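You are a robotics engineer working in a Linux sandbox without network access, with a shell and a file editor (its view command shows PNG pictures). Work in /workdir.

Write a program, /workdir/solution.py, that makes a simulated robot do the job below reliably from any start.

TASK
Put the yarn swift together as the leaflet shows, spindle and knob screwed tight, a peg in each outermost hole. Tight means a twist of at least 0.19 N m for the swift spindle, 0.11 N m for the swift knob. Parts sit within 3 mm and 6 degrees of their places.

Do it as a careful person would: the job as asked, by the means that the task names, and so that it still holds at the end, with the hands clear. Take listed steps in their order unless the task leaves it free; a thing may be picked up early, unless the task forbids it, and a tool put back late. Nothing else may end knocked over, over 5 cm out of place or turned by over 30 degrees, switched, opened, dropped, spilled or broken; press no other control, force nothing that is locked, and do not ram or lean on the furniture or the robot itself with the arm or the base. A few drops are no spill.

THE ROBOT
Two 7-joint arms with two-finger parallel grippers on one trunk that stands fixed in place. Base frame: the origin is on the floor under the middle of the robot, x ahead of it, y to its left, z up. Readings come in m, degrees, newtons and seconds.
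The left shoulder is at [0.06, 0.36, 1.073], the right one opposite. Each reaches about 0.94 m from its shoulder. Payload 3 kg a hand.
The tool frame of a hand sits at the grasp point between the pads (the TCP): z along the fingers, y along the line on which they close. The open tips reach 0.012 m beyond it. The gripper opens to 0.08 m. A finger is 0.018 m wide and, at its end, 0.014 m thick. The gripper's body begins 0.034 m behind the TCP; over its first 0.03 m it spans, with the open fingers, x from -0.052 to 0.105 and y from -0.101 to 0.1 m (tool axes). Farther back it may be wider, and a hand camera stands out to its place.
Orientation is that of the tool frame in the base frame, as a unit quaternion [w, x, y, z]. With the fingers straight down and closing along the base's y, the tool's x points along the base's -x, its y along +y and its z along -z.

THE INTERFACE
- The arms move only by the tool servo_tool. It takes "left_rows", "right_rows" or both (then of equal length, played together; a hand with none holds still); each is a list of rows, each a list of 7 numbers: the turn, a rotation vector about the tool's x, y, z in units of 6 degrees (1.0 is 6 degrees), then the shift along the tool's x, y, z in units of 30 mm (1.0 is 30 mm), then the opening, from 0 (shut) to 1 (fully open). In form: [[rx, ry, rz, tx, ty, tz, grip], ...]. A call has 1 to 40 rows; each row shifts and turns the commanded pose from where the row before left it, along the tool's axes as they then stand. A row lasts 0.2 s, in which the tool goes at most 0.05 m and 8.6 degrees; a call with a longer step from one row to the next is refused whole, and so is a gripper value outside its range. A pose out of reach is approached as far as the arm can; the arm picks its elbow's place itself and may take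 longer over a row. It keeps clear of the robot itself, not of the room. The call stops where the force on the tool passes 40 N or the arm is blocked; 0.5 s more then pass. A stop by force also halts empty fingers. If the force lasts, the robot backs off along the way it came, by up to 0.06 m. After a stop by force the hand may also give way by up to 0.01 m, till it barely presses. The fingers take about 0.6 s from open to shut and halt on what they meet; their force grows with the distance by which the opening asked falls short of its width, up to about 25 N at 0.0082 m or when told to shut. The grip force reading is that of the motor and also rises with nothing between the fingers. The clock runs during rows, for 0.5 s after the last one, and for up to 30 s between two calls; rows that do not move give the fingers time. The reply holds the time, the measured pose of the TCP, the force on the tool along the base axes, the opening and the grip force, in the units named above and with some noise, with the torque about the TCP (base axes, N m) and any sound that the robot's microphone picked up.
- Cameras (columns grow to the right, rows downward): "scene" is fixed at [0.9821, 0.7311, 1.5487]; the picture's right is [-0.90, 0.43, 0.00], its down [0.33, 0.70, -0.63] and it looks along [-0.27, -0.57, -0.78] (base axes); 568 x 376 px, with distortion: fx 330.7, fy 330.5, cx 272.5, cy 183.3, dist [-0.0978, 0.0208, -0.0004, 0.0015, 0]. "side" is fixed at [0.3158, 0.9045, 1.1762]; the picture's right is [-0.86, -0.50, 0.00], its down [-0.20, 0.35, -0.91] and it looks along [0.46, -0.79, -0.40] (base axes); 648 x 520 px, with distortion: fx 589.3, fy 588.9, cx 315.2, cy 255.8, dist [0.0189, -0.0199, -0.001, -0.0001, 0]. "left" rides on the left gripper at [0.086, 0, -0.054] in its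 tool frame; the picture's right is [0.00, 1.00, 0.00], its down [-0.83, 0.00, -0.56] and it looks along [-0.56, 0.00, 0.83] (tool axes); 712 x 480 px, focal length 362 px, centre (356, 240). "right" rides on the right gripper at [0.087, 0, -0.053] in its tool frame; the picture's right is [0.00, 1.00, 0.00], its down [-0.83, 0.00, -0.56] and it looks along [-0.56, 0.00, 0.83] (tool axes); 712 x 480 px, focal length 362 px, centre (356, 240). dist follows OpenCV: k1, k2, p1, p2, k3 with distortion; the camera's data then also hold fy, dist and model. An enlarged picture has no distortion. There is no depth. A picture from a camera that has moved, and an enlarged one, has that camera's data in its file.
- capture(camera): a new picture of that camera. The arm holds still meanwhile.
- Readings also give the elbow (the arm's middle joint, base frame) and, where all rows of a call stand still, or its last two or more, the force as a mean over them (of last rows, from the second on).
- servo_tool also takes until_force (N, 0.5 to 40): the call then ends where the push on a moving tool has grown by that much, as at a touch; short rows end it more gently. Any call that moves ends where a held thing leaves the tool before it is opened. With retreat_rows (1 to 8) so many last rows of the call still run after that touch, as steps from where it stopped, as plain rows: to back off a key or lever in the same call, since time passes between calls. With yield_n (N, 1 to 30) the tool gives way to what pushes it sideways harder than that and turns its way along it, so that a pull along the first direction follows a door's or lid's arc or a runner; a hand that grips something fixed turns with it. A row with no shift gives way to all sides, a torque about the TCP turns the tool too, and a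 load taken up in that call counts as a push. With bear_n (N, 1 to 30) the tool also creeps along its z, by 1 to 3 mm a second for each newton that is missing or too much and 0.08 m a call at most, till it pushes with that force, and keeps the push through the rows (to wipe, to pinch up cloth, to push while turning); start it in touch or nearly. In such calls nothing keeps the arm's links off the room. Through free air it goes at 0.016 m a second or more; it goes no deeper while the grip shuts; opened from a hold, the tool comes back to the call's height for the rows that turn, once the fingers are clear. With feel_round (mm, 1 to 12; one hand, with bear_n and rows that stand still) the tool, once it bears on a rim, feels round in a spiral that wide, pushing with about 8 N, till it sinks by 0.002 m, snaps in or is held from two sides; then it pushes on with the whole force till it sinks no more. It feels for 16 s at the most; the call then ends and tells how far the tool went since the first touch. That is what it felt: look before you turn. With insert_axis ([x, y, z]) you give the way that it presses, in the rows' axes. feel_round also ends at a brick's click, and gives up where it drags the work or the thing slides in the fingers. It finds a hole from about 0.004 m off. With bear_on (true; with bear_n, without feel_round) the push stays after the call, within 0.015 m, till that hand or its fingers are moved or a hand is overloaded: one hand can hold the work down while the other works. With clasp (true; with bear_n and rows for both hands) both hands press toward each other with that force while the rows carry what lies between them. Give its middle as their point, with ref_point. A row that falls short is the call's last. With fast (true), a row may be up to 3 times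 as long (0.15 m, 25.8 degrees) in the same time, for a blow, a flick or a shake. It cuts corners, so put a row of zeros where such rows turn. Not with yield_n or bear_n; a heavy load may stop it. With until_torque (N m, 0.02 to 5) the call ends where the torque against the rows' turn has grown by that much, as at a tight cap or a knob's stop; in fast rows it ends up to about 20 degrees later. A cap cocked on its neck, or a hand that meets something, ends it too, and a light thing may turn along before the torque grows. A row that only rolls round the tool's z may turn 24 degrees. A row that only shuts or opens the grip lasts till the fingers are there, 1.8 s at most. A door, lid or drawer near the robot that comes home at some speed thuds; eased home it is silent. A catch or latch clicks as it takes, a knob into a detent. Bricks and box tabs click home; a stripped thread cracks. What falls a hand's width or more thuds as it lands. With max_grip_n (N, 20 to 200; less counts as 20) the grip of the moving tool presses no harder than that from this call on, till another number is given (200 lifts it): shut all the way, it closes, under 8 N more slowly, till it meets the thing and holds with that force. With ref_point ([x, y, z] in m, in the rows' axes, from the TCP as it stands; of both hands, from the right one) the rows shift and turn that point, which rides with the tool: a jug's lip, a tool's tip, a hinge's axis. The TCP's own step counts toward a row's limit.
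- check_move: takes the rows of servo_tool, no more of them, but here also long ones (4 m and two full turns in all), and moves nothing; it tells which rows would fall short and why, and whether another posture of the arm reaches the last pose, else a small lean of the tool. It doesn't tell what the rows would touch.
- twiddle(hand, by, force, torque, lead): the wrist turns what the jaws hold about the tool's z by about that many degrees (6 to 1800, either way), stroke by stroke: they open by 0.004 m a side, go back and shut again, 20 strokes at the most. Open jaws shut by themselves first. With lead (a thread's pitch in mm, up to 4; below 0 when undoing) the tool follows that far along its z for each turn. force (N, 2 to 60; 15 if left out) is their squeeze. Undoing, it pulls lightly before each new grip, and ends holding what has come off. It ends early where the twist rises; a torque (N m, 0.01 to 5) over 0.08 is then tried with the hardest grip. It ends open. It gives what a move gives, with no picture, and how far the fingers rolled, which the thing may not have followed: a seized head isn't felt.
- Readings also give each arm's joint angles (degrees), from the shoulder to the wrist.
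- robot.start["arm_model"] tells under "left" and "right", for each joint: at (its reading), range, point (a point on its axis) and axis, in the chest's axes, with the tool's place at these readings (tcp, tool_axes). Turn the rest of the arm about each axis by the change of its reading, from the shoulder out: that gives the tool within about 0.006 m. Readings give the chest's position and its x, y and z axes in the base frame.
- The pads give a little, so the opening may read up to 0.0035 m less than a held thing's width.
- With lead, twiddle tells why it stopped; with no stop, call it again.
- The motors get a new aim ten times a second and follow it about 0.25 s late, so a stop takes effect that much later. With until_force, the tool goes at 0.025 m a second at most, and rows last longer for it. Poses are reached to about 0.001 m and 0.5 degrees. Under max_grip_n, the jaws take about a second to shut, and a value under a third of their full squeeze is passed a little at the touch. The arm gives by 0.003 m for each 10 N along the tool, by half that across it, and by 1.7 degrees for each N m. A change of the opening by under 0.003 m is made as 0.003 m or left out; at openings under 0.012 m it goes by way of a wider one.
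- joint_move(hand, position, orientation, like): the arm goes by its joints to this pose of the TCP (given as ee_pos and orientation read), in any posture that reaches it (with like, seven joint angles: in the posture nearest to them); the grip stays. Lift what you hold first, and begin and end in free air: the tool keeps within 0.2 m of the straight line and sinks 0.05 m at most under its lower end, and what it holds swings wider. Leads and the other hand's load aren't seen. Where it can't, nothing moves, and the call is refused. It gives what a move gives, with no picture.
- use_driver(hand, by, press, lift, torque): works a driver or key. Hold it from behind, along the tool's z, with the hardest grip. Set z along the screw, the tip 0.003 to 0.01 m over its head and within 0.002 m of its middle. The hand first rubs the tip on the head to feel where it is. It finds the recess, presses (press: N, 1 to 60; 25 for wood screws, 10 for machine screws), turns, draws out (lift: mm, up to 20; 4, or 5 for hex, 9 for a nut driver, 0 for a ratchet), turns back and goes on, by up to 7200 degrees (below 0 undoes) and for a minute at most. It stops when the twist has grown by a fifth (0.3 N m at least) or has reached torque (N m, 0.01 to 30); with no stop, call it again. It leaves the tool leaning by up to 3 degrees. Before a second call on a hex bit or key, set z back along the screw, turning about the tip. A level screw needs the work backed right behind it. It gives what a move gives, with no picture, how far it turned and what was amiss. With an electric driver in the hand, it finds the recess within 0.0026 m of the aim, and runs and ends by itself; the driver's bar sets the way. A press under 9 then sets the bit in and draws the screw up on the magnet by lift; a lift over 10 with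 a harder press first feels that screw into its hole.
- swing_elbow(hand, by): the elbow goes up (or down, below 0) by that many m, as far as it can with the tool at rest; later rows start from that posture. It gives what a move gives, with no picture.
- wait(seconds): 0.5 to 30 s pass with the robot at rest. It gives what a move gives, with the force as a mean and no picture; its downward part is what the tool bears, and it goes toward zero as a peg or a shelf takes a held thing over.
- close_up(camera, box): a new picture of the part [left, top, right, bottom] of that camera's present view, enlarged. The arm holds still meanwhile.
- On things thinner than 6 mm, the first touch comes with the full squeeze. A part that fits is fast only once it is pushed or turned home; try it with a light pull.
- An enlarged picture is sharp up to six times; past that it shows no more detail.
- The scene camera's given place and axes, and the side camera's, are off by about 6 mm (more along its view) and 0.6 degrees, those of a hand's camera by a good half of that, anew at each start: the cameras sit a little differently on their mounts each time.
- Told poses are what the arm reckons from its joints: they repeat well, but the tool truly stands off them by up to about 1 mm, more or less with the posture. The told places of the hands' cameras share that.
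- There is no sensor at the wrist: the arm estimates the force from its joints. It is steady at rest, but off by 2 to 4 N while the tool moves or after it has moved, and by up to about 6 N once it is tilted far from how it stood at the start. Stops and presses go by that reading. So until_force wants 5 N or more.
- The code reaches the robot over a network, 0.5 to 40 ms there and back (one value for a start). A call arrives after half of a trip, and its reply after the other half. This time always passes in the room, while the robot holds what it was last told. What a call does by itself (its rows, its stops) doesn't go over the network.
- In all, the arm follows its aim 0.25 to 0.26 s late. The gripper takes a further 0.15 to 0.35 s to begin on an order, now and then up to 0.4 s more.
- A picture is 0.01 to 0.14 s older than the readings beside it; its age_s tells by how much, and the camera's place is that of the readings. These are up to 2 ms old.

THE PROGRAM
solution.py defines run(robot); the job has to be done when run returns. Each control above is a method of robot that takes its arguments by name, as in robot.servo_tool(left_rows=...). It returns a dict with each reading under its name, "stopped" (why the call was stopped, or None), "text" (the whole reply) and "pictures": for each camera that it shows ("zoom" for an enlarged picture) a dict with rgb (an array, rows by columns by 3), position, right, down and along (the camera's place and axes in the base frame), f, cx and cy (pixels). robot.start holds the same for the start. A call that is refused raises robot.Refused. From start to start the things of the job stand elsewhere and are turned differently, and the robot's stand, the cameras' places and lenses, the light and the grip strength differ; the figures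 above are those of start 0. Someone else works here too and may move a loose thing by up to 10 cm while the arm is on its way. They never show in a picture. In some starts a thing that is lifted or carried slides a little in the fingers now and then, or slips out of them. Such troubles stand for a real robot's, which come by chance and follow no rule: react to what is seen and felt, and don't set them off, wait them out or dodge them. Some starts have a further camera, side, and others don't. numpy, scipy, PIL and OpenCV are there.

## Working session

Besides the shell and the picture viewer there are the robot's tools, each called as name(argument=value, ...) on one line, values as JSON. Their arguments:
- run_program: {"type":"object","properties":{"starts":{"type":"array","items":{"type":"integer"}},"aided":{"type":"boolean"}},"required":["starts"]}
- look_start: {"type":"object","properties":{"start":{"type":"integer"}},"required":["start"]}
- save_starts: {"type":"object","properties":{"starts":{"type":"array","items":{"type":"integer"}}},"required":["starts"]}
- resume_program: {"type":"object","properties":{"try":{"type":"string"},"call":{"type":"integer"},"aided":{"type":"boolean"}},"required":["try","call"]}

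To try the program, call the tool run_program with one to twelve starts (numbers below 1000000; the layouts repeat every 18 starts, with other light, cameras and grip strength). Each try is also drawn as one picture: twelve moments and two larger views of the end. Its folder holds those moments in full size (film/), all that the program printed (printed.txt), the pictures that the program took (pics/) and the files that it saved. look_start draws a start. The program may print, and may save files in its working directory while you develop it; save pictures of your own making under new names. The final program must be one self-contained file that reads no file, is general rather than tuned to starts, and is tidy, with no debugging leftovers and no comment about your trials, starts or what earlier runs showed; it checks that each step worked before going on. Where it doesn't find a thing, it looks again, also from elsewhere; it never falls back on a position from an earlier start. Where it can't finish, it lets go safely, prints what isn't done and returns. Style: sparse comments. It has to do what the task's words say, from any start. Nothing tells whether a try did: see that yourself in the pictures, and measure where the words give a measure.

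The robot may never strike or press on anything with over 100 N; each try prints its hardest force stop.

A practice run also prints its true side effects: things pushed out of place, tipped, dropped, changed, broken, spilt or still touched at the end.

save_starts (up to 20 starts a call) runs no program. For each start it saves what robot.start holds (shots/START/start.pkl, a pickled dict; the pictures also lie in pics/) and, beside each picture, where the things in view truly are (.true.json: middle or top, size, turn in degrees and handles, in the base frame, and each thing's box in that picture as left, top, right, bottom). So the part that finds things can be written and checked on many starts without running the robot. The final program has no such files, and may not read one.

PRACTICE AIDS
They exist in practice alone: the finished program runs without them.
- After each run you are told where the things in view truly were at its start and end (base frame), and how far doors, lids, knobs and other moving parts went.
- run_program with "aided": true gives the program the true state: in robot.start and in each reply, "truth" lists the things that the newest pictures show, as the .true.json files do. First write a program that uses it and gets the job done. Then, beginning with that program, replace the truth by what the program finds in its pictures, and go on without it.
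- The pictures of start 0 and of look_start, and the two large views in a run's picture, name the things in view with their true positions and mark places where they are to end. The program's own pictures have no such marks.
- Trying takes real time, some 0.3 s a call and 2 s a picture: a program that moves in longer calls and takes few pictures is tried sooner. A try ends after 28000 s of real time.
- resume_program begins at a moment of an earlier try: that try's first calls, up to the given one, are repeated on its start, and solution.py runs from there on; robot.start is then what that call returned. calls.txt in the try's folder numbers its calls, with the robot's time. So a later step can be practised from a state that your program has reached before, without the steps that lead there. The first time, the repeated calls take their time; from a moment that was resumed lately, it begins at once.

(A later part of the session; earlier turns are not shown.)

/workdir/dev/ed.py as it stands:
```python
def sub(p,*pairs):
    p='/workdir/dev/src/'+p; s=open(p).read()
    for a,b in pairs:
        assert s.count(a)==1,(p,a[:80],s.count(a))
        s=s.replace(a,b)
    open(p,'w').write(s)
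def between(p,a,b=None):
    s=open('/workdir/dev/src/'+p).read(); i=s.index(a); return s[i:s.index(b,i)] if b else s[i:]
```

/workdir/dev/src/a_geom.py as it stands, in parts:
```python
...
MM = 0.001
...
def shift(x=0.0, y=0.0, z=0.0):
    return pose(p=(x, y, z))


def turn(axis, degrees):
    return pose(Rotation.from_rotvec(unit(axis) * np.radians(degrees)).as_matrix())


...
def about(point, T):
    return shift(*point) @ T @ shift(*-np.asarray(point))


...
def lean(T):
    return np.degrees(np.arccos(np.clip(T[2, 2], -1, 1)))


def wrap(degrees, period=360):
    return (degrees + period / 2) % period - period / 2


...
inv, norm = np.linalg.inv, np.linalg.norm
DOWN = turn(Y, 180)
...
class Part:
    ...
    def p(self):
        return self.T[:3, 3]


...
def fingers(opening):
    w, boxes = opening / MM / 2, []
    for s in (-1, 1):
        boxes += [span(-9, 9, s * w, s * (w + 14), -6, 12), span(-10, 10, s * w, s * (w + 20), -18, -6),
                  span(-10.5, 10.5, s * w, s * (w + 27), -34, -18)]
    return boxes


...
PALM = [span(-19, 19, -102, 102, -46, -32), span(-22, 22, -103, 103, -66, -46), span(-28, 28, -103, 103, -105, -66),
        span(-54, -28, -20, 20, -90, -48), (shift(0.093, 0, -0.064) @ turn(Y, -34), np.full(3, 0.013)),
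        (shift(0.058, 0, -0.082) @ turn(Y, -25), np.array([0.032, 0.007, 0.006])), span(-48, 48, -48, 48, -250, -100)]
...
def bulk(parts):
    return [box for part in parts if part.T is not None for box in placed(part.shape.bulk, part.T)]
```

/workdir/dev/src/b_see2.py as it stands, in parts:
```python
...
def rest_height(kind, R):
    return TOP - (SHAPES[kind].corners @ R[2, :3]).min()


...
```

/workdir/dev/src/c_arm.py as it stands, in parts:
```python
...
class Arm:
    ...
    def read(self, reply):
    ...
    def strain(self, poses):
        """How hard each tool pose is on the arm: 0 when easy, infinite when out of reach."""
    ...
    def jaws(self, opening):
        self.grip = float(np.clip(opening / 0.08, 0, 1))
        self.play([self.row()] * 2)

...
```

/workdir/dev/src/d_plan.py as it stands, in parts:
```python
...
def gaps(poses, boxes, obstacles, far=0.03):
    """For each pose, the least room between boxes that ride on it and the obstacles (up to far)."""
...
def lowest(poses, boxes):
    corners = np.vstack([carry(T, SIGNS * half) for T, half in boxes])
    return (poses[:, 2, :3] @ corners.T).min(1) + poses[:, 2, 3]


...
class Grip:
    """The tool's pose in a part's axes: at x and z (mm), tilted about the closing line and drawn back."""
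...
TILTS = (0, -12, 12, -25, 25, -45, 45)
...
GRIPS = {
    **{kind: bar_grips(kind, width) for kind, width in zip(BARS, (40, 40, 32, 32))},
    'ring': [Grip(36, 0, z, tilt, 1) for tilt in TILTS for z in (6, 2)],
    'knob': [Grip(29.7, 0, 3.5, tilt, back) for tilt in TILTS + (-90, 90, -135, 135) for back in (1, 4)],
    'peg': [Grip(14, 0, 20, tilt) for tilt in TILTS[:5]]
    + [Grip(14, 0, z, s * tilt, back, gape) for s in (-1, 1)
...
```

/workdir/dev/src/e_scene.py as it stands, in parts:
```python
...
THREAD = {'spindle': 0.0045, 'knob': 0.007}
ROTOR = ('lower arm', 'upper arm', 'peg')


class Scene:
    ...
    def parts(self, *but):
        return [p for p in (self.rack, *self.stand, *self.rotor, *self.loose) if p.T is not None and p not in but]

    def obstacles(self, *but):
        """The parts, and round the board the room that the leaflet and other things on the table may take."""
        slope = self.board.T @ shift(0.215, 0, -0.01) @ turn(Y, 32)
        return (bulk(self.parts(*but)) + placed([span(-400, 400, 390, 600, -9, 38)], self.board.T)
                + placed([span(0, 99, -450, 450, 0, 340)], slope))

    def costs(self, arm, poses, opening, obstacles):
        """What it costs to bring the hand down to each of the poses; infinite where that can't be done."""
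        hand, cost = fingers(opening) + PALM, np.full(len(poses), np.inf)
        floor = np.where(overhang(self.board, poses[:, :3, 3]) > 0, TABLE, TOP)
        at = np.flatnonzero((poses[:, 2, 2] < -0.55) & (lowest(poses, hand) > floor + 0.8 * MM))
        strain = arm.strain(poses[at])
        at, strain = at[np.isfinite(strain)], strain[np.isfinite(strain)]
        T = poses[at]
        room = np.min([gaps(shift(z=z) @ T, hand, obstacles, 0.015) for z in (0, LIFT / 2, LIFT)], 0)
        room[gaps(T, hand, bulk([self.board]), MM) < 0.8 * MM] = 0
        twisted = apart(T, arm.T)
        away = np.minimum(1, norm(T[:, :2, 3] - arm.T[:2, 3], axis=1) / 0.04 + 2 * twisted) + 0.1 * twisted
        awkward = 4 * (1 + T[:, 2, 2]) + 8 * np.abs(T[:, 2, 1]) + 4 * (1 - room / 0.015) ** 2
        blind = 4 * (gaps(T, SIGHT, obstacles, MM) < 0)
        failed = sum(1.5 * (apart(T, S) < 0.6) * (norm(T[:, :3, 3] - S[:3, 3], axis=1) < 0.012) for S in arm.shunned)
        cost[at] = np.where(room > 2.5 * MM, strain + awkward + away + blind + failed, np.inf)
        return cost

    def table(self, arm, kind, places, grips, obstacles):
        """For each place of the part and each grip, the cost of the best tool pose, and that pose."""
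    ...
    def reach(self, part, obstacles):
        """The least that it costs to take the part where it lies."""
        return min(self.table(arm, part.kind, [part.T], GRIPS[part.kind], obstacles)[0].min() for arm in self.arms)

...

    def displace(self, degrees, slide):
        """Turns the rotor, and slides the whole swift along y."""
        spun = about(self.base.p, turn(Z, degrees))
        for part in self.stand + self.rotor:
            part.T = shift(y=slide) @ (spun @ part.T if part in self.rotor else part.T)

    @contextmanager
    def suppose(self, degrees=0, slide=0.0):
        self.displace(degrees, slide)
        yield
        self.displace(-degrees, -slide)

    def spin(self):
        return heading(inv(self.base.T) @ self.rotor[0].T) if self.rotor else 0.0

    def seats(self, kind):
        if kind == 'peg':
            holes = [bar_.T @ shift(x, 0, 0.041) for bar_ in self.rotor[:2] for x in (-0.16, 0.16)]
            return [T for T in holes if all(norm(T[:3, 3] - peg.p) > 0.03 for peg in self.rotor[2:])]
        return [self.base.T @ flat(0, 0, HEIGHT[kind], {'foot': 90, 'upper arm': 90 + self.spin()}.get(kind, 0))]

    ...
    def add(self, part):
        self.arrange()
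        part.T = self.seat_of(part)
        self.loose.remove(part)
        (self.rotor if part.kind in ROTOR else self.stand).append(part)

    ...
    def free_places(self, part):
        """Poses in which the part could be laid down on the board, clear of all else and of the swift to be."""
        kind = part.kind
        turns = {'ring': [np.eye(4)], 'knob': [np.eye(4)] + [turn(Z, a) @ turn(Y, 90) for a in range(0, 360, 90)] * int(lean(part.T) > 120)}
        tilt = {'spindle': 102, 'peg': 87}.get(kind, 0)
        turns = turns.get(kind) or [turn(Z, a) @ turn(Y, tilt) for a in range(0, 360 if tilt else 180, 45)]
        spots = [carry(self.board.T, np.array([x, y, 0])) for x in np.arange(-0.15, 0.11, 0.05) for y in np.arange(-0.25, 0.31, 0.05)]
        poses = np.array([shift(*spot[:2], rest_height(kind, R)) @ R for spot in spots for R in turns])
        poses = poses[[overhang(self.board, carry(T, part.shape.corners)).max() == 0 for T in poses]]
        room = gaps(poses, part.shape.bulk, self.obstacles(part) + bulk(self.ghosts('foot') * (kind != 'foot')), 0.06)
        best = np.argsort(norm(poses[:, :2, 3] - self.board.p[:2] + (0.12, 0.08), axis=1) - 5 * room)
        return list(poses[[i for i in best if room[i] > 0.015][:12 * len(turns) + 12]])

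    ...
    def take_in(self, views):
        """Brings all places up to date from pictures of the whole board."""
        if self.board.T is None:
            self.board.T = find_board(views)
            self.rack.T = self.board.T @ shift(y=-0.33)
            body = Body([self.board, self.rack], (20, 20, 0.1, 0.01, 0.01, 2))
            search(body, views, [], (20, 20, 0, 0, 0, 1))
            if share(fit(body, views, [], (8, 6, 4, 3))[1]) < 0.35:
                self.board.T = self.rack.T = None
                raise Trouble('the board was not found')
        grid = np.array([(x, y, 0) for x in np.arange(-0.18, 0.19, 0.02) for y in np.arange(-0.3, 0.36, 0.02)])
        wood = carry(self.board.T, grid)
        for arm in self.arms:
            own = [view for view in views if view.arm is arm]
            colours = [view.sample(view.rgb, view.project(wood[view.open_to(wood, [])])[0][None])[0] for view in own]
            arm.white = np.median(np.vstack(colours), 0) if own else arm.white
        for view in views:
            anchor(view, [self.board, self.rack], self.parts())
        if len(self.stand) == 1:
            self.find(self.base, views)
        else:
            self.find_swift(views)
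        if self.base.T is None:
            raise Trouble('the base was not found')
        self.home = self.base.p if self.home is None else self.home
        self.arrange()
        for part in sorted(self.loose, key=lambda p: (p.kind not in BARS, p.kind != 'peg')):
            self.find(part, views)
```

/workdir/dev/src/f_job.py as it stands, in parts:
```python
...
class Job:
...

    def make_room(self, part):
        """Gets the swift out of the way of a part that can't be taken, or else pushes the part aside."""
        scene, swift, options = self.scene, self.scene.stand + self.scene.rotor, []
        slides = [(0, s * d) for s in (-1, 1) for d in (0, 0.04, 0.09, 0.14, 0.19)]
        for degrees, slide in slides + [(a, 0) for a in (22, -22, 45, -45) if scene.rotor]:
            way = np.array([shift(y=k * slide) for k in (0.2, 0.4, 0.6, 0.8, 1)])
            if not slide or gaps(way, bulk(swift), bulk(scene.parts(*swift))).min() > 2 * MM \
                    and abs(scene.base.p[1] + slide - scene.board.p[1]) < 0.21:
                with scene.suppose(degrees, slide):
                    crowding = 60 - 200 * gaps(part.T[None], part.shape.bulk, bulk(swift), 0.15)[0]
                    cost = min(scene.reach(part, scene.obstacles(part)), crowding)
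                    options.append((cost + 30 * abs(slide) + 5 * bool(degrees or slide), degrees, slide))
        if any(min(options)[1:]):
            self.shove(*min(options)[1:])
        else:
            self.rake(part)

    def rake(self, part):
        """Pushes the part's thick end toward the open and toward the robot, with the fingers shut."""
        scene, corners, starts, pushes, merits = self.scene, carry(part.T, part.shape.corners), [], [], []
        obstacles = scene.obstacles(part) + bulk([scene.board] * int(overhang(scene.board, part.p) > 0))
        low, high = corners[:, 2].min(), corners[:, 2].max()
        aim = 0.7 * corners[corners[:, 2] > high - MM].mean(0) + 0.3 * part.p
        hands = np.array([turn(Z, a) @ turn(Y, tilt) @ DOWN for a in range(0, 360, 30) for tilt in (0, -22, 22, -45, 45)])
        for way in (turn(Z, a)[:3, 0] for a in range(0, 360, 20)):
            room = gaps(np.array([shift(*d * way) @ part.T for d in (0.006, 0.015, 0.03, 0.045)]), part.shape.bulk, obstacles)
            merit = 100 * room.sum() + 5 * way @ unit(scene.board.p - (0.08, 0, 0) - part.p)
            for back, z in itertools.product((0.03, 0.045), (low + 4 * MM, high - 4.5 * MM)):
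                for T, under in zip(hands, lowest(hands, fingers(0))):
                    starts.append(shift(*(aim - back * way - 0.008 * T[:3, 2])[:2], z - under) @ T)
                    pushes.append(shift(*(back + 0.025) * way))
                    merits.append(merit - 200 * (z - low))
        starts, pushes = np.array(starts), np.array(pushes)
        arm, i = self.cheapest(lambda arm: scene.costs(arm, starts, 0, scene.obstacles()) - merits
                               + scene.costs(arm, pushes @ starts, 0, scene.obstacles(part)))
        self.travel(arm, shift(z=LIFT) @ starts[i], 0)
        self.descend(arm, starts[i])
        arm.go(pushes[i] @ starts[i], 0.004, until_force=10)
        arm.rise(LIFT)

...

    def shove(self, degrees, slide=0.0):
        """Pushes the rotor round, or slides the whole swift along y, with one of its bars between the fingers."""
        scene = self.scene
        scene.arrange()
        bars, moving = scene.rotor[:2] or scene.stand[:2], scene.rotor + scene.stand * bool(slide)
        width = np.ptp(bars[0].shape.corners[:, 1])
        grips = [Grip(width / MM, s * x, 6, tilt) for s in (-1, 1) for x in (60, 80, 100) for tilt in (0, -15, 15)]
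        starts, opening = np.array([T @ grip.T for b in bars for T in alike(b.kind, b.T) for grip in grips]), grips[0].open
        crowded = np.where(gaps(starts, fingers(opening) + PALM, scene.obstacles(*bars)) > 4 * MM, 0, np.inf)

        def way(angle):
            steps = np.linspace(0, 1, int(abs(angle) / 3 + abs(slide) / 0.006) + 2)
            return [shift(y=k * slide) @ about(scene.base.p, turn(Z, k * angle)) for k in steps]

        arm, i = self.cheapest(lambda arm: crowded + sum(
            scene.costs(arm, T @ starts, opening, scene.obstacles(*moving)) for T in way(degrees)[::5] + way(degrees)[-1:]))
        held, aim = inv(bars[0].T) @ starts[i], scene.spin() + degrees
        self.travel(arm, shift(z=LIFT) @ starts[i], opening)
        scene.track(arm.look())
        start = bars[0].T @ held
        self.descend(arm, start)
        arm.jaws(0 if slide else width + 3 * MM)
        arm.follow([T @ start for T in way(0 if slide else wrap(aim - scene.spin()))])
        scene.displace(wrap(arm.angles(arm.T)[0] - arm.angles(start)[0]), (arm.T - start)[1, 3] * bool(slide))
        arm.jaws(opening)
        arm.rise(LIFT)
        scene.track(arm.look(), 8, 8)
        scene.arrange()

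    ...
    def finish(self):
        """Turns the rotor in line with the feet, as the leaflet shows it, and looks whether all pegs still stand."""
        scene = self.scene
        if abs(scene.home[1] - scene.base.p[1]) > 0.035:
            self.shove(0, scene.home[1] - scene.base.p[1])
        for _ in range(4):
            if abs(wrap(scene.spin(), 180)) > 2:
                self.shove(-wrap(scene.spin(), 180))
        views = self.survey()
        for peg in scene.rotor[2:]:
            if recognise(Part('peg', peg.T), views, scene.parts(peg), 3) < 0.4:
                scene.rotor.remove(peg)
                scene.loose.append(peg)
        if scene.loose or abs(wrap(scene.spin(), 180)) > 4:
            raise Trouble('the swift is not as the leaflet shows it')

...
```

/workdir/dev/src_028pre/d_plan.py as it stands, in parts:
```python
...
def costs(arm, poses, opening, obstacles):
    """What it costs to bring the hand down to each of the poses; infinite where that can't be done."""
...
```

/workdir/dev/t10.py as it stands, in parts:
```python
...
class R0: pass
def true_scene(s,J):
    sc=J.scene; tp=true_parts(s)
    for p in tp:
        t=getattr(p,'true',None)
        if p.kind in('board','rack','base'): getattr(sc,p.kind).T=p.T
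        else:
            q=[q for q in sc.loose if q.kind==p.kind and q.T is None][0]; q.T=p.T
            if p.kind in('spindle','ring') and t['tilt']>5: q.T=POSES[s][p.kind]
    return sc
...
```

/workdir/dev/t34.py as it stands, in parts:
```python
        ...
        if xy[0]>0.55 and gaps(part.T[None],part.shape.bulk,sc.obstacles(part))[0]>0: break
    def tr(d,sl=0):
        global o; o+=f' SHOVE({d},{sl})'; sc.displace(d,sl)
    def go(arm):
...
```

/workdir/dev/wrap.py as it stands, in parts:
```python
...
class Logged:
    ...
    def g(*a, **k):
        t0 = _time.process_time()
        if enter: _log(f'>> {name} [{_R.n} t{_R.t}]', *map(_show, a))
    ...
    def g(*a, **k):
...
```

```bash
cd /workdir; (python3 dev/t34.py knob 1 14; python3 dev/t34.py ring 3 8) > /tmp/a.txt & python3 dev/t34.py spindle 2 16 > /tmp/b.txt; wait; cat /tmp/a.txt /tmp/b.txt | cut -c1-250
```

```text
8 [0.716 0.093 0.74 ] lean0 az0 gap3: reach inf SHOVE(0,0.14) | L c2.5 x-0 t0 r-90>90 6s
9 [ 0.673 -0.008  0.744] lean90 az164 gap47: reach 1.4 RAKE l dir80 tilt22 z4 reach 2.8 RAKE l dir80 tilt22 z4 reach inf SHOVE(0,0.09) reach 2.3 RAKE r dir100 tilt22 z4 reach 2.8 RAKE l dir80 tilt22 z4 reach inf SHOVE(0,0.04) reach 3.1 RAKE l dir100 
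5 [0.698 0.052 0.74 ] lean0 az0 gap21: | L c14.4 x3 t45 r-150 ASIDE[ 0.61 -0.08] | L c1.4 x-0 t0 r0>60 2s
3 [0.679 0.211 0.74 ] lean180 az-48 gap7: reach inf SHOVE(0,-0.04) reach inf !neither hand can get to the work 6s
13 [0.654 0.043 0.74 ] lean0 az0 gap65: | L c2.4 x-0 t0 r30>60 0s
12 [ 0.663 -0.077  0.744] lean90 az-11 gap48: reach 2.8 RAKE l dir60 tilt0 z4 reach 2.6 RAKE l dir80 tilt22 z4 reach 2.5 RAKE r dir140 tilt22 z4 reach 1.1 RAKE l dir80 tilt0 z4 reach 3.8 RAKE l dir60 tilt45 z4 reach inf SHOVE(0,0.09) reach 2.5 RAKE l
12 [0.636 0.01  0.74 ] lean0 az0 gap83: | L c1.4 x-0 t0 r0>60 0s
15 [0.602 0.123 0.74 ] lean0 az0 gap59: | L c1.5 x-0 t0 r60>60 0s
15 [0.646 0.1   0.74 ] lean0 az0 gap73: | L c3.5 x-0 t0 r45>60 0s
14 [0.641 0.068 0.74 ] lean0 az0 gap65: | R c11.9 x-2 t-25 r45 ASIDE[0.65 0.02] | L c1.4 x-0 t0 r0>60 2s
5 [ 0.667 -0.024  0.74 ] lean0 az0 gap56: | L c1.4 x-0 t0 r0>60 0s
1 [ 0.815 -0.074  0.744] lean90 az92 gap52: reach inf SHOVE(0,0.14) reach inf RAKE l dir80 tilt45 z26 reach inf RAKE r dir140 tilt45 z26 reach 4.1 RAKE r dir160 tilt22 z4 reach 2.0 RAKE r dir120 tilt22 z4 reach 1.9 RAKE r dir120 tilt22 z4 reach 2.0 R
7 [0.682 0.023 0.74 ] lean0 az0 gap37: | L c4.1 x-0 t0 r0>60 0s
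1 [0.68  0.017 0.744] lean90 az-59 gap40: reach inf SHOVE(22,0) reach 3.4 RAKE r dir120 tilt22 z4 reach 2.2 RAKE l dir100 tilt22 z4 reach inf SHOVE(0,0.04) reach 1.5 RAKE l dir80 tilt22 z4 reach inf SHOVE(0,0.04) reach 1.4 RAKE l dir80 tilt22 z4 38s
14 [0.577 0.168 0.739] lean0 az0 gap29: | L c4.3 x-0 t0 r0>0 0s
4 [0.657 0.274 0.739] lean0 az0 gap58: | L c4.3 x-0 t0 r0>-0 0s
15 [0.66  0.34  0.739] lean0 az0 gap55: | L c4.3 x-0 t0 r-0>0 0s
4 [0.714 0.079 0.739] lean0 az0 gap2: | L c4.9 x-0 t0 r0>-0 0s
16 [0.62  0.221 0.747] lean90 az86 gap22: | L c6.9 x-1 t-45 r86>-60 0s
15 [0.674 0.295 0.739] lean0 az0 gap38: | L c4.3 x-0 t0 r0>0 0s
14 [0.654 0.303 0.747] lean90 az178 gap63: reach inf SHOVE(0,-0.04) | L c7.1 x-1 t-45 r-2>-60 2s
13 [0.804 0.275 0.747] lean90 az127 gap8: reach inf SHOVE(0,-0.09) | L c6.6 x-1 t-45 r127>-60 2s
15 [0.738 0.014 0.74 ] lean102 az23 gap57: | R c5.4 x-2 t-102 r23>90 0s
17 [0.649 0.005 0.74 ] lean102 az-53 gap19: | R c15.7 x-4 t-102 r-53 ASIDE[0.66 0.07] | R c4.0 x-2 t-102 r0>90 4s
15 [ 0.611 -0.021  0.74 ] lean102 az-117 gap37: | R c4.1 x2 t102 r63>-90 0s
8 [ 0.749 -0.057  0.74 ] lean102 az51 gap54: | R c16.6 x-6 t-102 r51 ASIDE[0.62 0.07] | R c4.0 x-2 t-102 r0>90 4s
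3 [0.756 0.016 0.74 ] lean102 az147 gap3: | L c22.6 x17 t90 r58 ASIDE[0.64 0.07] | R c4.0 x-2 t-102 r0>90 4s
14 [0.695 0.06  0.74 ] lean102 az-143 gap9: | L c15.7 x4 t102 r37 ASIDE[0.65 0.07] | R c4.0 x2 t102 r-0>-90 5s
9 [ 0.71  -0.057  0.74 ] lean102 az47 gap54: | R c4.9 x-2 t-80 r47>90 0s
9 [0.713 0.062 0.74 ] lean102 az-116 gap1: | R c24.1 x17 t90 r-29 ASIDE[0.59 0.07] | R c4.0 x-2 t-102 r0>90 3s
5 [0.61  0.003 0.74 ] lean102 az-57 gap100: | R c4.1 x-2 t-102 r-57>90 0s
11 [ 0.628 -0.082  0.74 ] lean102 az76 gap23: | R c4.6 x-2 t-80 r76>90 0s
0 [ 0.724 -0.054  0.74 ] lean102 az-14 gap67: | L c22.9 x17 t90 r79 ASIDE[0.62 0.07] | R c4.0 x2 t102 r-0>-90 4s
5 [ 0.666 -0.085  0.74 ] lean102 az23 gap36: | R c22.0 x17 t90 r-67 ASIDE[0.62 0.07] | R c4.0 x2 t102 r-0>-90 4s
17 [0.686 0.056 0.74 ] lean102 az47 gap22: | R c4.1 x-2 t-102 r47>90 0s
10 [0.689 0.03  0.74 ] lean102 az-163 gap10: | R c4.1 x2 t102 r17>-90 0s
14 [0.829 0.031 0.74 ] lean102 az-177 gap17: | L c15.4 x-2 t-80 r-177 ASIDE[0.59 0.07] | R c4.0 x-2 t-102 r0>90 3s
0 [ 0.614 -0.002  0.74 ] lean102 az29 gap89: | R c4.1 x-2 t-102 r29>90 0s
```

```bash
cd /workdir; cat > /tmp/e6.py <<'E'
exec(open('/workdir/dev/ed.py').read())
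sub('d_plan.py',("    'knob': [Grip(29.7, 0, 3.5, tilt, back) for tilt in TILTS + (-90, 90, -135, 135) for back in (1, 4)],",
"    'knob': [Grip(29.7, 0, 3.5, tilt, back) for tilt in TILTS[:5] for back in (1, 4)]\n    + [Grip(29.7, 0, 0, s * tilt, 4 if tilt < 90 else 2) for s in (-1, 1) for tilt in (30, 60, 90, 120, 150)],"))
sub('e_scene.py',("(poses[:, 2, 2] < -0.55)","(poses[:, 2, 2] < -0.48)"),("for a in range(0, 360, 90)] * int(lean(part.T) > 120)}","for a in range(0, 360, 45)] * int(lean(part.T) > 60)}"))
E
python3 /tmp/e6.py; sh dev/build.sh; python3 dev/t34.py knob 1 14 > /tmp/a.txt & python3 dev/t34.py knob 2 14 > /tmp/b.txt; wait; cat /tmp/a.txt /tmp/b.txt | grep -v lean0 | cut -c1-250
```

```text
9 [ 0.673 -0.008  0.744] lean90 az164 gap47: reach 2.1 RAKE l dir80 tilt22 z4 reach 4.2 RAKE l dir80 tilt22 z4 reach inf SHOVE(0,0.04) reach 3.3 RAKE l dir100 tilt22 z4 reach inf SHOVE(0,0.04) reach 3.2 RAKE l dir80 tilt22 z4 reach inf SHOVE(0,0.04) 
3 [0.679 0.211 0.74 ] lean180 az-48 gap7: reach inf SHOVE(0,-0.04) reach inf !neither hand can get to the work 10s
12 [ 0.663 -0.077  0.744] lean90 az-11 gap48: reach 1.8 RAKE l dir60 tilt0 z4 reach 1.8 RAKE l dir80 tilt22 z4 reach 1.8 RAKE r dir140 tilt22 z4 reach 1.3 RAKE l dir80 tilt0 z4 reach inf SHOVE(0,0.04) reach 1.3 RAKE l dir80 tilt0 z4 reach 2.2 RAKE l 
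1 [ 0.815 -0.074  0.744] lean90 az92 gap52: reach inf SHOVE(0,0.14) reach inf RAKE l dir80 tilt45 z26 reach inf RAKE r dir140 tilt45 z26 reach 2.5 RAKE r dir160 tilt22 z4 reach 1.9 RAKE r dir120 tilt22 z4 reach 1.9 RAKE r dir120 tilt22 z4 reach 1.9 R
1 [0.68  0.017 0.744] lean90 az-59 gap40: reach inf SHOVE(22,0) reach 3.3 RAKE r dir120 tilt22 z4 reach 3.1 RAKE l dir100 tilt22 z4 reach inf SHOVE(0,0.04) reach 2.3 RAKE l dir80 tilt22 z4 reach inf SHOVE(0,0.04) reach 1.5 RAKE l dir80 tilt22 z4 50s
15 [0.66  0.136 0.744] lean90 az-33 gap43: reach inf SHOVE(0,0.09) reach 1.9 RAKE l dir80 tilt0 z4 reach inf SHOVE(0,0.04) reach 2.3 RAKE l dir80 tilt0 z4 reach 4.4 RAKE l dir80 tilt22 z4 reach inf SHOVE(0,0.04) reach 3.8 RAKE l dir-40 tilt22 z4 37s
4 [0.646 0.041 0.744] lean90 az110 gap72: reach inf SHOVE(22,0) reach 2.0 RAKE l dir60 tilt22 z4 reach 4.5 RAKE r dir80 tilt45 z4 reach inf SHOVE(0,0.09) reach 1.4 RAKE l dir100 tilt22 z4 reach 2.2 RAKE l dir100 tilt22 z4 reach 4.3 !neither hand can 
16 [0.664 0.122 0.744] lean90 az159 gap8: reach inf SHOVE(0,0.09) reach 1.4 RAKE l dir60 tilt22 z4 reach inf SHOVE(0,0.04) reach 3.7 RAKE l dir100 tilt22 z4 reach inf SHOVE(0,0.04) reach 2.7 RAKE l dir-60 tilt22 z4 reach 3.7 RAKE r dir140 tilt22 z4 4
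4 [0.683 0.05  0.744] lean90 az-113 gap34: reach inf SHOVE(0,0.09) reach 1.4 RAKE r dir100 tilt22 z4 reach 3.3 RAKE l dir80 tilt22 z4 reach inf SHOVE(22,0) reach 3.3 RAKE r dir120 tilt45 z4 reach inf SHOVE(0,0.04) reach 2.0 RAKE l dir80 tilt22 z4 49s
3 [0.705 0.251 0.744] lean90 az122 gap11: reach inf !neither hand can get to the work 8s
11 [ 0.729 -0.03   0.744] lean90 az160 gap26: reach inf SHOVE(-45,0) reach 1.4 RAKE r dir140 tilt0 z4 reach 2.4 RAKE r dir120 tilt22 z4 reach inf SHOVE(45,0) reach 3.7 RAKE r dir100 tilt22 z4 reach inf SHOVE(0,0.04) reach 3.2 RAKE r dir80 tilt22 z4 3
14 [ 0.599 -0.015  0.744] lean90 az-118 gap100: reach 1.4 RAKE l dir60 tilt0 z4 reach 1.4 RAKE l dir80 tilt0 z4 reach 1.5 RAKE r dir60 tilt22 z4 reach 3.8 RAKE l dir80 tilt45 z4 reach inf SHOVE(0,0.14) reach 1.4 RAKE l dir60 tilt0 z4 reach 3.3 RAKE l
9 [ 0.673 -0.088  0.74 ] lean180 az-67 gap38: reach inf SHOVE(0,0.09) reach inf RAKE l dir40 tilt0 z4 reach inf RAKE l dir100 tilt22 z4 reach inf SHOVE(0,0.09) reach inf RAKE r dir100 tilt0 z4 reach inf RAKE r dir100 tilt0 z4 reach inf SHOVE(-45,0) 3
1 [0.866 0.041 0.744] lean90 az18 gap76: reach inf SHOVE(0,0.19) reach inf RAKE l dir80 tilt45 z4 reach inf SHOVE(-22,0) reach inf RAKE l dir80 tilt45 z4 reach 3.5 RAKE l dir80 tilt45 z4 reach 2.6 RAKE l dir100 tilt45 z4 reach 1.9 RAKE l dir160 tilt4
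17 [0.678 0.12  0.744] lean90 az32 gap9: reach inf SHOVE(0,0.09) reach 1.9 RAKE l dir120 tilt22 z4 reach 3.5 RAKE l dir120 tilt45 z4 reach inf SHOVE(0,0.04) reach 1.9 RAKE l dir0 tilt22 z4 reach 1.9 RAKE l dir-160 tilt45 z26 reach 1.6 RAKE l dir0 til
8 [0.663 0.085 0.744] lean90 az81 gap50: reach inf SHOVE(0,0.14) reach 1.4 RAKE l dir80 tilt0 z4 reach 1.9 RAKE r dir80 tilt22 z4 reach inf SHOVE(22,0) reach 1.4 RAKE l dir100 tilt22 z4 reach 1.9 RAKE l dir-80 tilt22 z26 reach 1.4 RAKE l dir100 tilt2
```

```bash
cd /workdir; cat > dev/t36.py <<'E'
import sys; sys.argv=sys.argv[:1]
exec(open('/workdir/dev/t10.py').read())
r=R0(); r.start=pickle.load(open(f'shots/14/start.pkl','rb')); J=Job(r); sc=true_scene(14,J)
while sc.loose[0].kind!='knob': p=sc.loose[0]; p.T=sc.seats(p.kind)[0]; sc.add(p)
part=sc.loose[0]; G=GRIPS['knob'][10:]; print([g.tilt for g in G])
for R in (np.eye(4),turn(Y,90),turn(Y,-90),turn(X,90),turn(Y,180)):
    part.T=shift(0.62,-0.03,rest_height('knob',R))@R
    print(np.round([sc.table(arm,'knob',[part.T],G,sc.obstacles(part))[0][0] for arm in J.arms],1))
for t in(20,25,30,34,-30,-45,-55,-60):
    T=shift(0,0,0.0145)@turn(Y,t)@DOWN@shift(z=-0.004); print(t,[round(lowest(T[None],[b])[0]*1000,1) for b in fingers(0.04)[:3]+PALM])
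E
python3 dev/t36.py
```

```text
[-30, -60, -90, -120, -150, 30, 60, 90, 120, 150]
[[inf inf inf inf inf inf inf inf inf inf]
 [inf inf inf inf inf inf inf inf inf inf]]
[[inf 3.4 1.3 1.8 inf inf 5.3 1.6 2.  inf]
 [inf 3.2 1.3 1.8 inf inf 5.1 1.6 2.  inf]]
[[inf 3.4 1.6 3.9 inf inf 3.2 1.3 2.  inf]
 [inf 3.4 1.6 3.8 inf inf 3.2 1.3 1.8 inf]]
[[inf 3.3 1.4 1.9 inf inf inf inf 1.9 inf]
 [inf 3.3 inf inf inf inf inf 1.4 1.9 inf]]
[[inf inf inf inf inf inf inf inf inf inf]
 [inf inf inf inf inf inf inf inf inf inf]]
20 [np.float64(3.9), np.float64(20.5), np.float64(31.6), np.float64(41.8), np.float64(54.0), np.float64(70.7), np.float64(44.9), np.float64(94.4), np.float64(106.4), np.float64(95.8)]
25 [np.float64(3.4), np.float64(19.3), np.float64(30.0), np.float64(39.1), np.float64(50.5), np.float64(66.1), np.float64(38.8), np.float64(100.6), np.float64(111.0), np.float64(88.5)]
30 [np.float64(3.1), np.float64(18.2), np.float64(28.3), np.float64(36.2), np.float64(46.8), np.float64(61.1), np.float64(32.5), np.float64(106.0), np.float64(109.2), np.float64(80.6)]
34 [np.float64(2.8), np.float64(17.2), np.float64(26.9), np.float64(33.7), np.float64(43.6), np.float64(56.9), np.float64(27.4), np.float64(109.9), np.float64(107.3), np.float64(73.9)]
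-30 [np.float64(3.1), np.float64(18.2), np.float64(28.3), np.float64(36.2), np.float64(46.8), np.float64(61.1), np.float64(73.5), np.float64(9.5), np.float64(30.3), np.float64(80.6)]
-45 [np.float64(2.5), np.float64(14.5), np.float64(22.6), np.float64(26.5), np.float64(34.3), np.float64(44.2), np.float64(71.1), np.float64(-18.4), np.float64(2.2), np.float64(54.1)]
-55 [np.float64(2.5), np.float64(12.0), np.float64(18.5), np.float64(19.6), np.float64(25.2), np.float64(31.7), np.float64(67.3), np.float64(-35.9), np.float64(-16.2), np.float64(34.8)]
-60 [np.float64(2.7), np.float64(10.8), np.float64(16.4), np.float64(16.0), np.float64(20.4), np.float64(25.3), np.float64(64.7), np.float64(-45.9), np.float64(-25.1), np.float64(24.9)]
```

```bash
cd /workdir; cat > /tmp/e7.py <<'E'
exec(open('/workdir/dev/ed.py').read())
sub('d_plan.py',("Grip(29.7, 0, 0, s * tilt, 4 if tilt < 90 else 2) for s","Grip(29.7, 0, 3.5 * np.sign(90 - tilt), s * tilt, 4) for s"))
E
python3 /tmp/e7.py; cat >> dev/t36.py <<'E'
for az in range(0,360,30):
    T=np.array([shift(0.62,-0.03,0.747)@turn(Z,az)@turn(Y,t)@DOWN for t in(45,55,60)]); print(az,[a.strain(T).round(1) for a in J.arms],sc.costs(J.left,T,0.042,sc.obstacles(part)).round(1))
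E
python3 dev/t36.py | grep -v float64
```

```text
[-30, -60, -90, -120, -150, 30, 60, 90, 120, 150]
[[2.4 inf inf inf inf 2.4 inf inf inf inf]
 [2.4 inf inf inf inf 2.4 inf inf inf inf]]
[[inf 3.5 1.5 2.1 inf inf 5.4 1.7 2.2 inf]
 [inf 3.2 1.5 2.1 inf inf 5.1 1.7 2.2 inf]]
[[inf 3.4 1.7 4.3 inf inf 3.2 1.5 2.4 inf]
 [inf 3.4 1.7 4.  inf inf 3.2 1.5 2.1 inf]]
[[inf 3.3 1.6 2.2 inf inf inf inf 2.2 inf]
 [inf 3.3 inf inf inf inf inf 1.6 2.2 inf]]
[[inf inf inf inf 2.1 inf inf inf inf 2.1]
 [inf inf inf inf 2.1 inf inf inf inf 2.1]]
0 [array([inf, inf, inf]), array([inf, inf, inf])] [inf inf inf]
30 [array([ 0.,  2., inf]), array([inf, inf, inf])] [inf inf inf]
60 [array([0., 0., 0.]), array([inf, inf, inf])] [inf inf inf]
90 [array([0., 0., 0.]), array([0. , 0.1, 1.1])] [2.3 3.2 inf]
120 [array([7.6, inf, inf]), array([0., 0., 0.])] [9.9 inf inf]
150 [array([inf, inf, inf]), array([0., 0., 0.])] [inf inf inf]
180 [array([0.2, 0.8, 1.9]), array([1.2, 2.8, 4.2])] [2.5 3.7 inf]
210 [array([0., 0., 0.]), array([inf, inf, inf])] [2.4 3.5 inf]
240 [array([0., 0., 0.]), array([7.7, inf, inf])] [2.4 2.9 inf]
270 [array([1.3, inf, inf]), array([0., 0., 0.])] [3.6 inf inf]
300 [array([inf, inf, inf]), array([0., 0., 0.])] [inf inf inf]
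330 [array([inf, inf, inf]), array([0. , 0.1, 0.8])] [inf inf inf]
```

```bash
cd /workdir; cat > /tmp/e8.py <<'E'
exec(open('/workdir/dev/ed.py').read())
sub('d_plan.py',("    + [Grip(29.7, 0, 3.5 * np.sign(90 - tilt), s * tilt, 4) for s in (-1, 1) for tilt in (30, 60, 90, 120, 150)],",
"    + [Grip(29.7, s * 3.5, 5.5 * np.sign(90 - tilt), s * tilt, 4.5) for s in (-1, 1) for tilt in (35, 55, 90, 125, 145)],"))
sub('e_scene.py',("(poses[:, 2, 2] < -0.48)","(poses[:, 2, 2] < -0.55)"),
 ("""    def displace(self, degrees, slide):
        \"\"\"Turns the rotor, and slides the whole swift along y.\"\"\"""","""    def displace(self, degrees, slide):
        \"\"\"Turns the rotor, and slides the whole swift.\"\"\""""),
 ("part.T = shift(y=slide) @ (spun","part.T = shift(*slide) @ (spun"),("def suppose(self, degrees=0, slide=0.0):","def suppose(self, degrees, slide=STILL):"),
 ("ROTOR = ('lower arm', 'upper arm', 'peg')\n","ROTOR = ('lower arm', 'upper arm', 'peg')\nSTILL = np.zeros(2)\n"),
 ("self.home = self.base.p if","self.home = self.base.p[:2] if"))
sub('f_job.py',(between('f_job.py','    def make_room(','    def rake('),'''    def make_room(self, part):
        """Gets the swift out of the way of a part that can't be taken, or else pushes the part aside."""
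        scene, swift, best = self.scene, self.scene.stand + self.scene.rotor, (np.inf,)
        dx = scene.home[0] + 0.025 * np.sign(scene.base.p[0] - part.p[0]) - scene.base.p[0]
        moves = [(a, STILL) for a in (0, 22, -22, 45, -45) if scene.rotor or not a]
        for slide in (np.array([dx, s * dy]) for s in (-1, 1) for dy in (0.04, 0.09, 0.14, 0.19)):
            way = np.array([shift(*k * slide) for k in (0.2, 0.4, 0.6, 0.8, 1)])
            if gaps(way, bulk(swift), bulk(scene.parts(*swift))).min() > MM and abs(scene.base.p[1] + slide[1] - scene.home[1]) < 0.21:
                moves.append((0, slide))
        for degrees, slide in moves:
            with scene.suppose(degrees, slide):
                crowding = 60 - 200 * gaps(part.T[None], part.shape.bulk, bulk(swift), 0.15)[0]
                cost = min(scene.reach(part, scene.obstacles(part)), crowding) + 30 * norm(slide) + 5 * bool(degrees or slide.any())
            best = min(best, (cost, degrees, slide), key=lambda b: b[0])
        if best[1] or best[2].any():
            self.shove(*best[1:])
        else:
            self.rake(part)

'''),
 ("    def shove(self, degrees, slide=0.0):","    def shove(self, degrees, slide=STILL):"),("slides the whole swift along y, with","slides the whole swift, with"),
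 ("scene.rotor + scene.stand * bool(slide)","scene.rotor + scene.stand * (not degrees)"),
 ("abs(angle) / 3 + abs(slide) / 0.006","abs(angle) / 3 + norm(slide) / 0.006"),("[shift(y=k * slide) @ about(scene","[shift(*k * slide) @ about(scene"),
 ("        arm.jaws(0 if slide else width + 3 * MM)","        arm.jaws(width + 3 * MM if degrees else 0)"),
 ("way(0 if slide else wrap(aim - scene.spin()))","way(wrap(aim - scene.spin()) if degrees else 0)"),
 ("(arm.T - start)[1, 3] * bool(slide))","STILL if degrees else (arm.T - start)[:2, 3])"),
 ("""        if abs(scene.home[1] - scene.base.p[1]) > 0.035:
            self.shove(0, scene.home[1] - scene.base.p[1])""","""        if norm(scene.home - scene.base.p[:2]) > 0.035:
            self.shove(0, scene.home - scene.base.p[:2])"""))
E
python3 /tmp/e8.py; sh dev/build.sh; sed -i "s/def tr(d,sl=0):/def tr(d,sl=STILL):/; s/SHOVE({d},{sl})/SHOVE({d},{sl.round(2)})/" dev/t34.py dev/t10.py; sed -i "s/    sc=J.scene; tp=true_parts(s)/    sc=J.scene; tp=true_parts(s); sc.home=[p for p in tp if p.kind=='base'][0].p[:2]/" dev/t10.py; python3 dev/t34.py knob 1 14 > /tmp/a.txt & python3 dev/t34.py knob 2 14 > /tmp/b.txt; wait; cat /tmp/a.txt /tmp/b.txt | grep -v lean0 | cut -c1-230
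```

```text
9 [ 0.673 -0.008  0.744] lean90 az164 gap47: | R c14.0 x-6 t-35 r164 ASIDE[0.65 0.02] | L c1.4 x-0 t0 r0>60 3s
3 [0.679 0.211 0.74 ] lean180 az-48 gap7: reach inf SHOVE(0,[ 0.02 -0.09]) | L c25.8 x-7 t-125 r117 ASIDE[0.65 0.31] | L c13.9 x-6 t-35 r45 ASIDE[0.65 0.22] | L c1.4 x-0 t0 r-0>60 12s
12 [ 0.663 -0.077  0.744] lean90 az-11 gap48: | R c24.1 x-8 t-90 r-11 ASIDE[ 0.6  -0.08] | R c13.9 x-6 t-35 r90 ASIDE[0.65 0.02] | L c1.4 x-0 t0 r0>60 7s
1 [ 0.815 -0.074  0.744] lean90 az92 gap52: | R c30.8 x8 t90 r-88 ASIDE[0.61 0.07] | L c13.9 x-6 t-35 r-135 ASIDE[ 0.65 -0.03] | L c1.4 x-0 t0 r-0>60 9s
1 [0.68  0.017 0.744] lean90 az-59 gap40: reach inf SHOVE(45,[0. 0.]) | R c15.4 x7 t55 r121 ASIDE[ 0.6  -0.08] | L c1.4 x-0 t0 r15>60 6s
15 [0.66  0.136 0.744] lean90 az-33 gap43: reach inf SHOVE(0,[0.03 0.04]) | L c24.2 x-8 t-90 r-33 ASIDE[0.6  0.12] | R c13.9 x-6 t-35 r-90 ASIDE[0.65 0.12] | L c1.4 x-0 t0 r0>60 15s
4 [0.646 0.041 0.744] lean90 az110 gap72: | L c26.6 x8 t90 r-70 ASIDE[0.61 0.07] | L c13.9 x-6 t-35 r-135 ASIDE[ 0.65 -0.03] | L c1.4 x-0 t0 r-0>60 6s
16 [0.664 0.122 0.744] lean90 az159 gap8: reach inf SHOVE(0,[0.02 0.09]) | L c23.2 x8 t90 r-21 ASIDE[0.66 0.07] | L c13.9 x-6 t-35 r-135 ASIDE[0.7  0.02] | L c1.4 x-0 t0 r0>60 11s
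4 [0.683 0.05  0.744] lean90 az-113 gap34: reach inf SHOVE(22,[0. 0.]) | L c13.9 x-6 t-35 r-113 ASIDE[ 0.7  -0.03] | L c1.4 x-0 t0 r0>60 10s
3 [0.705 0.251 0.744] lean90 az122 gap11: reach inf SHOVE(0,[ 0.02 -0.09]) | L c14.0 x-6 t-35 r122 ASIDE[0.65 0.22] | L c1.4 x-0 t0 r-0>60 11s
11 [ 0.729 -0.03   0.744] lean90 az160 gap26: reach inf SHOVE(45,[0. 0.]) | R c23.5 x8 t90 r-20 ASIDE[ 0.61 -0.08] | L c14.2 x-6 t-35 r-180 ASIDE[ 0.6  -0.08] | L c1.4 x-0 t0 r15>60 12s
14 [ 0.599 -0.015  0.744] lean90 az-118 gap100: | L c13.9 x-6 t-35 r-118 ASIDE[ 0.65 -0.03] | L c1.4 x-0 t0 r-0>60 2s
9 [ 0.673 -0.088  0.74 ] lean180 az-67 gap38: | R c26.1 x-7 t-125 r143 ASIDE[ 0.61 -0.03] | L c14.1 x-6 t-35 r-135 ASIDE[ 0.65 -0.03] | L c1.4 x-0 t0 r0>60 4s
1 [0.866 0.041 0.744] lean90 az18 gap76: reach inf SHOVE(0,[-0.03  0.04]) | L c28.9 x7 t125 r-162 ASIDE[ 0.61 -0.03] | L c14.1 x-6 t-35 r-135 ASIDE[ 0.65 -0.03] | L c1.4 x-0 t0 r-0>60 6s
17 [0.678 0.12  0.744] lean90 az32 gap9: reach inf SHOVE(0,[0.02 0.09]) | L c23.1 x-8 t-90 r32 ASIDE[0.6  0.07] | R c13.9 x-6 t-35 r-45 ASIDE[0.65 0.07] | L c1.4 x-0 t0 r0>60 9s
8 [0.663 0.085 0.744] lean90 az81 gap50: reach inf SHOVE(0,[0.02 0.09]) | L c24.8 x7 t125 r-99 ASIDE[0.61 0.06] | R c13.9 x-6 t-35 r135 ASIDE[0.65 0.07] | L c1.4 x-0 t0 r0>60 7s
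```

```bash
cd /workdir; ls; ls dev dev/src runs | head -150; wc -l dev/src/*; cat dev/lim.py; cat dev/build.sh
```

```text
__pycache__
dev
pics
runs
shots
solution.py
start0
view
dev:
build.sh
calib.py
ed.py
exp1.py
exp2.py
exp3.py
exp4.py
kin.py
layouts.py
lib0.py
lim.py
logged.py
off.py
replay.py
sheet.py
short.sh
src
src_025
src_027
src_028pre
t1.py
t10.py
t11.py
t12.py
t13.py
t14.py
t15.py
t16.py
t17.py
t18.py
t19.py
t2.py
t20.py
t21.py
t22.py
t23.py
t24.py
t25.py
t26.py
t27.py
t28.py
t29.py
t3.py
t30.py
t31.py
t32.py
t33.py
t34.py
t35.py
t36.py
t4.py
t5.py
t6.py
t7.py
t8.py
t9.py
tr.sh
tr2.sh
wrap.py

dev/src:
a_geom.py
b_see.py
b_see2.py
c_arm.py
d_plan.py
e_scene.py
f_job.py

runs:
002_start0
003_start0
004_start0
005_start0
006_start0
007_start0
008_start0
009_start0
010_start0
011_start0
012_start0
013_start0
014_start0
015_start0
016_start0
017_start0
018_start0
019_start0
020_start2
020_start5
020_start9
021_start2
022_start16
023_start12
023_start15
023_start6
024_start0
024_start16
024_start7
025_start0
025_start11
025_start16
025_start7
026_start2
027_start0
027_start11
027_start12
027_start16
027_start2
027_start7
  267 dev/src/a_geom.py
  240 dev/src/b_see.py
  184 dev/src/b_see2.py
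  157 dev/src/c_arm.py
   90 dev/src/d_plan.py
  239 dev/src/e_scene.py
  537 dev/src/f_job.py
 1714 total
_nt=[0]; _sv=Job.survey
def _survey(s):
    _nt[0]+=1
    if _nt[0]>5: raise RuntimeError('stop: too many troubles')
    return _sv(s)
Job.survey=_survey
cd /workdir; cat dev/src/[a-y]_*.py > solution.py
if [ "$1" != clean ]; then cat dev/wrap.py "$@" >> solution.py; fi
python3 -m py_compile solution.py
```

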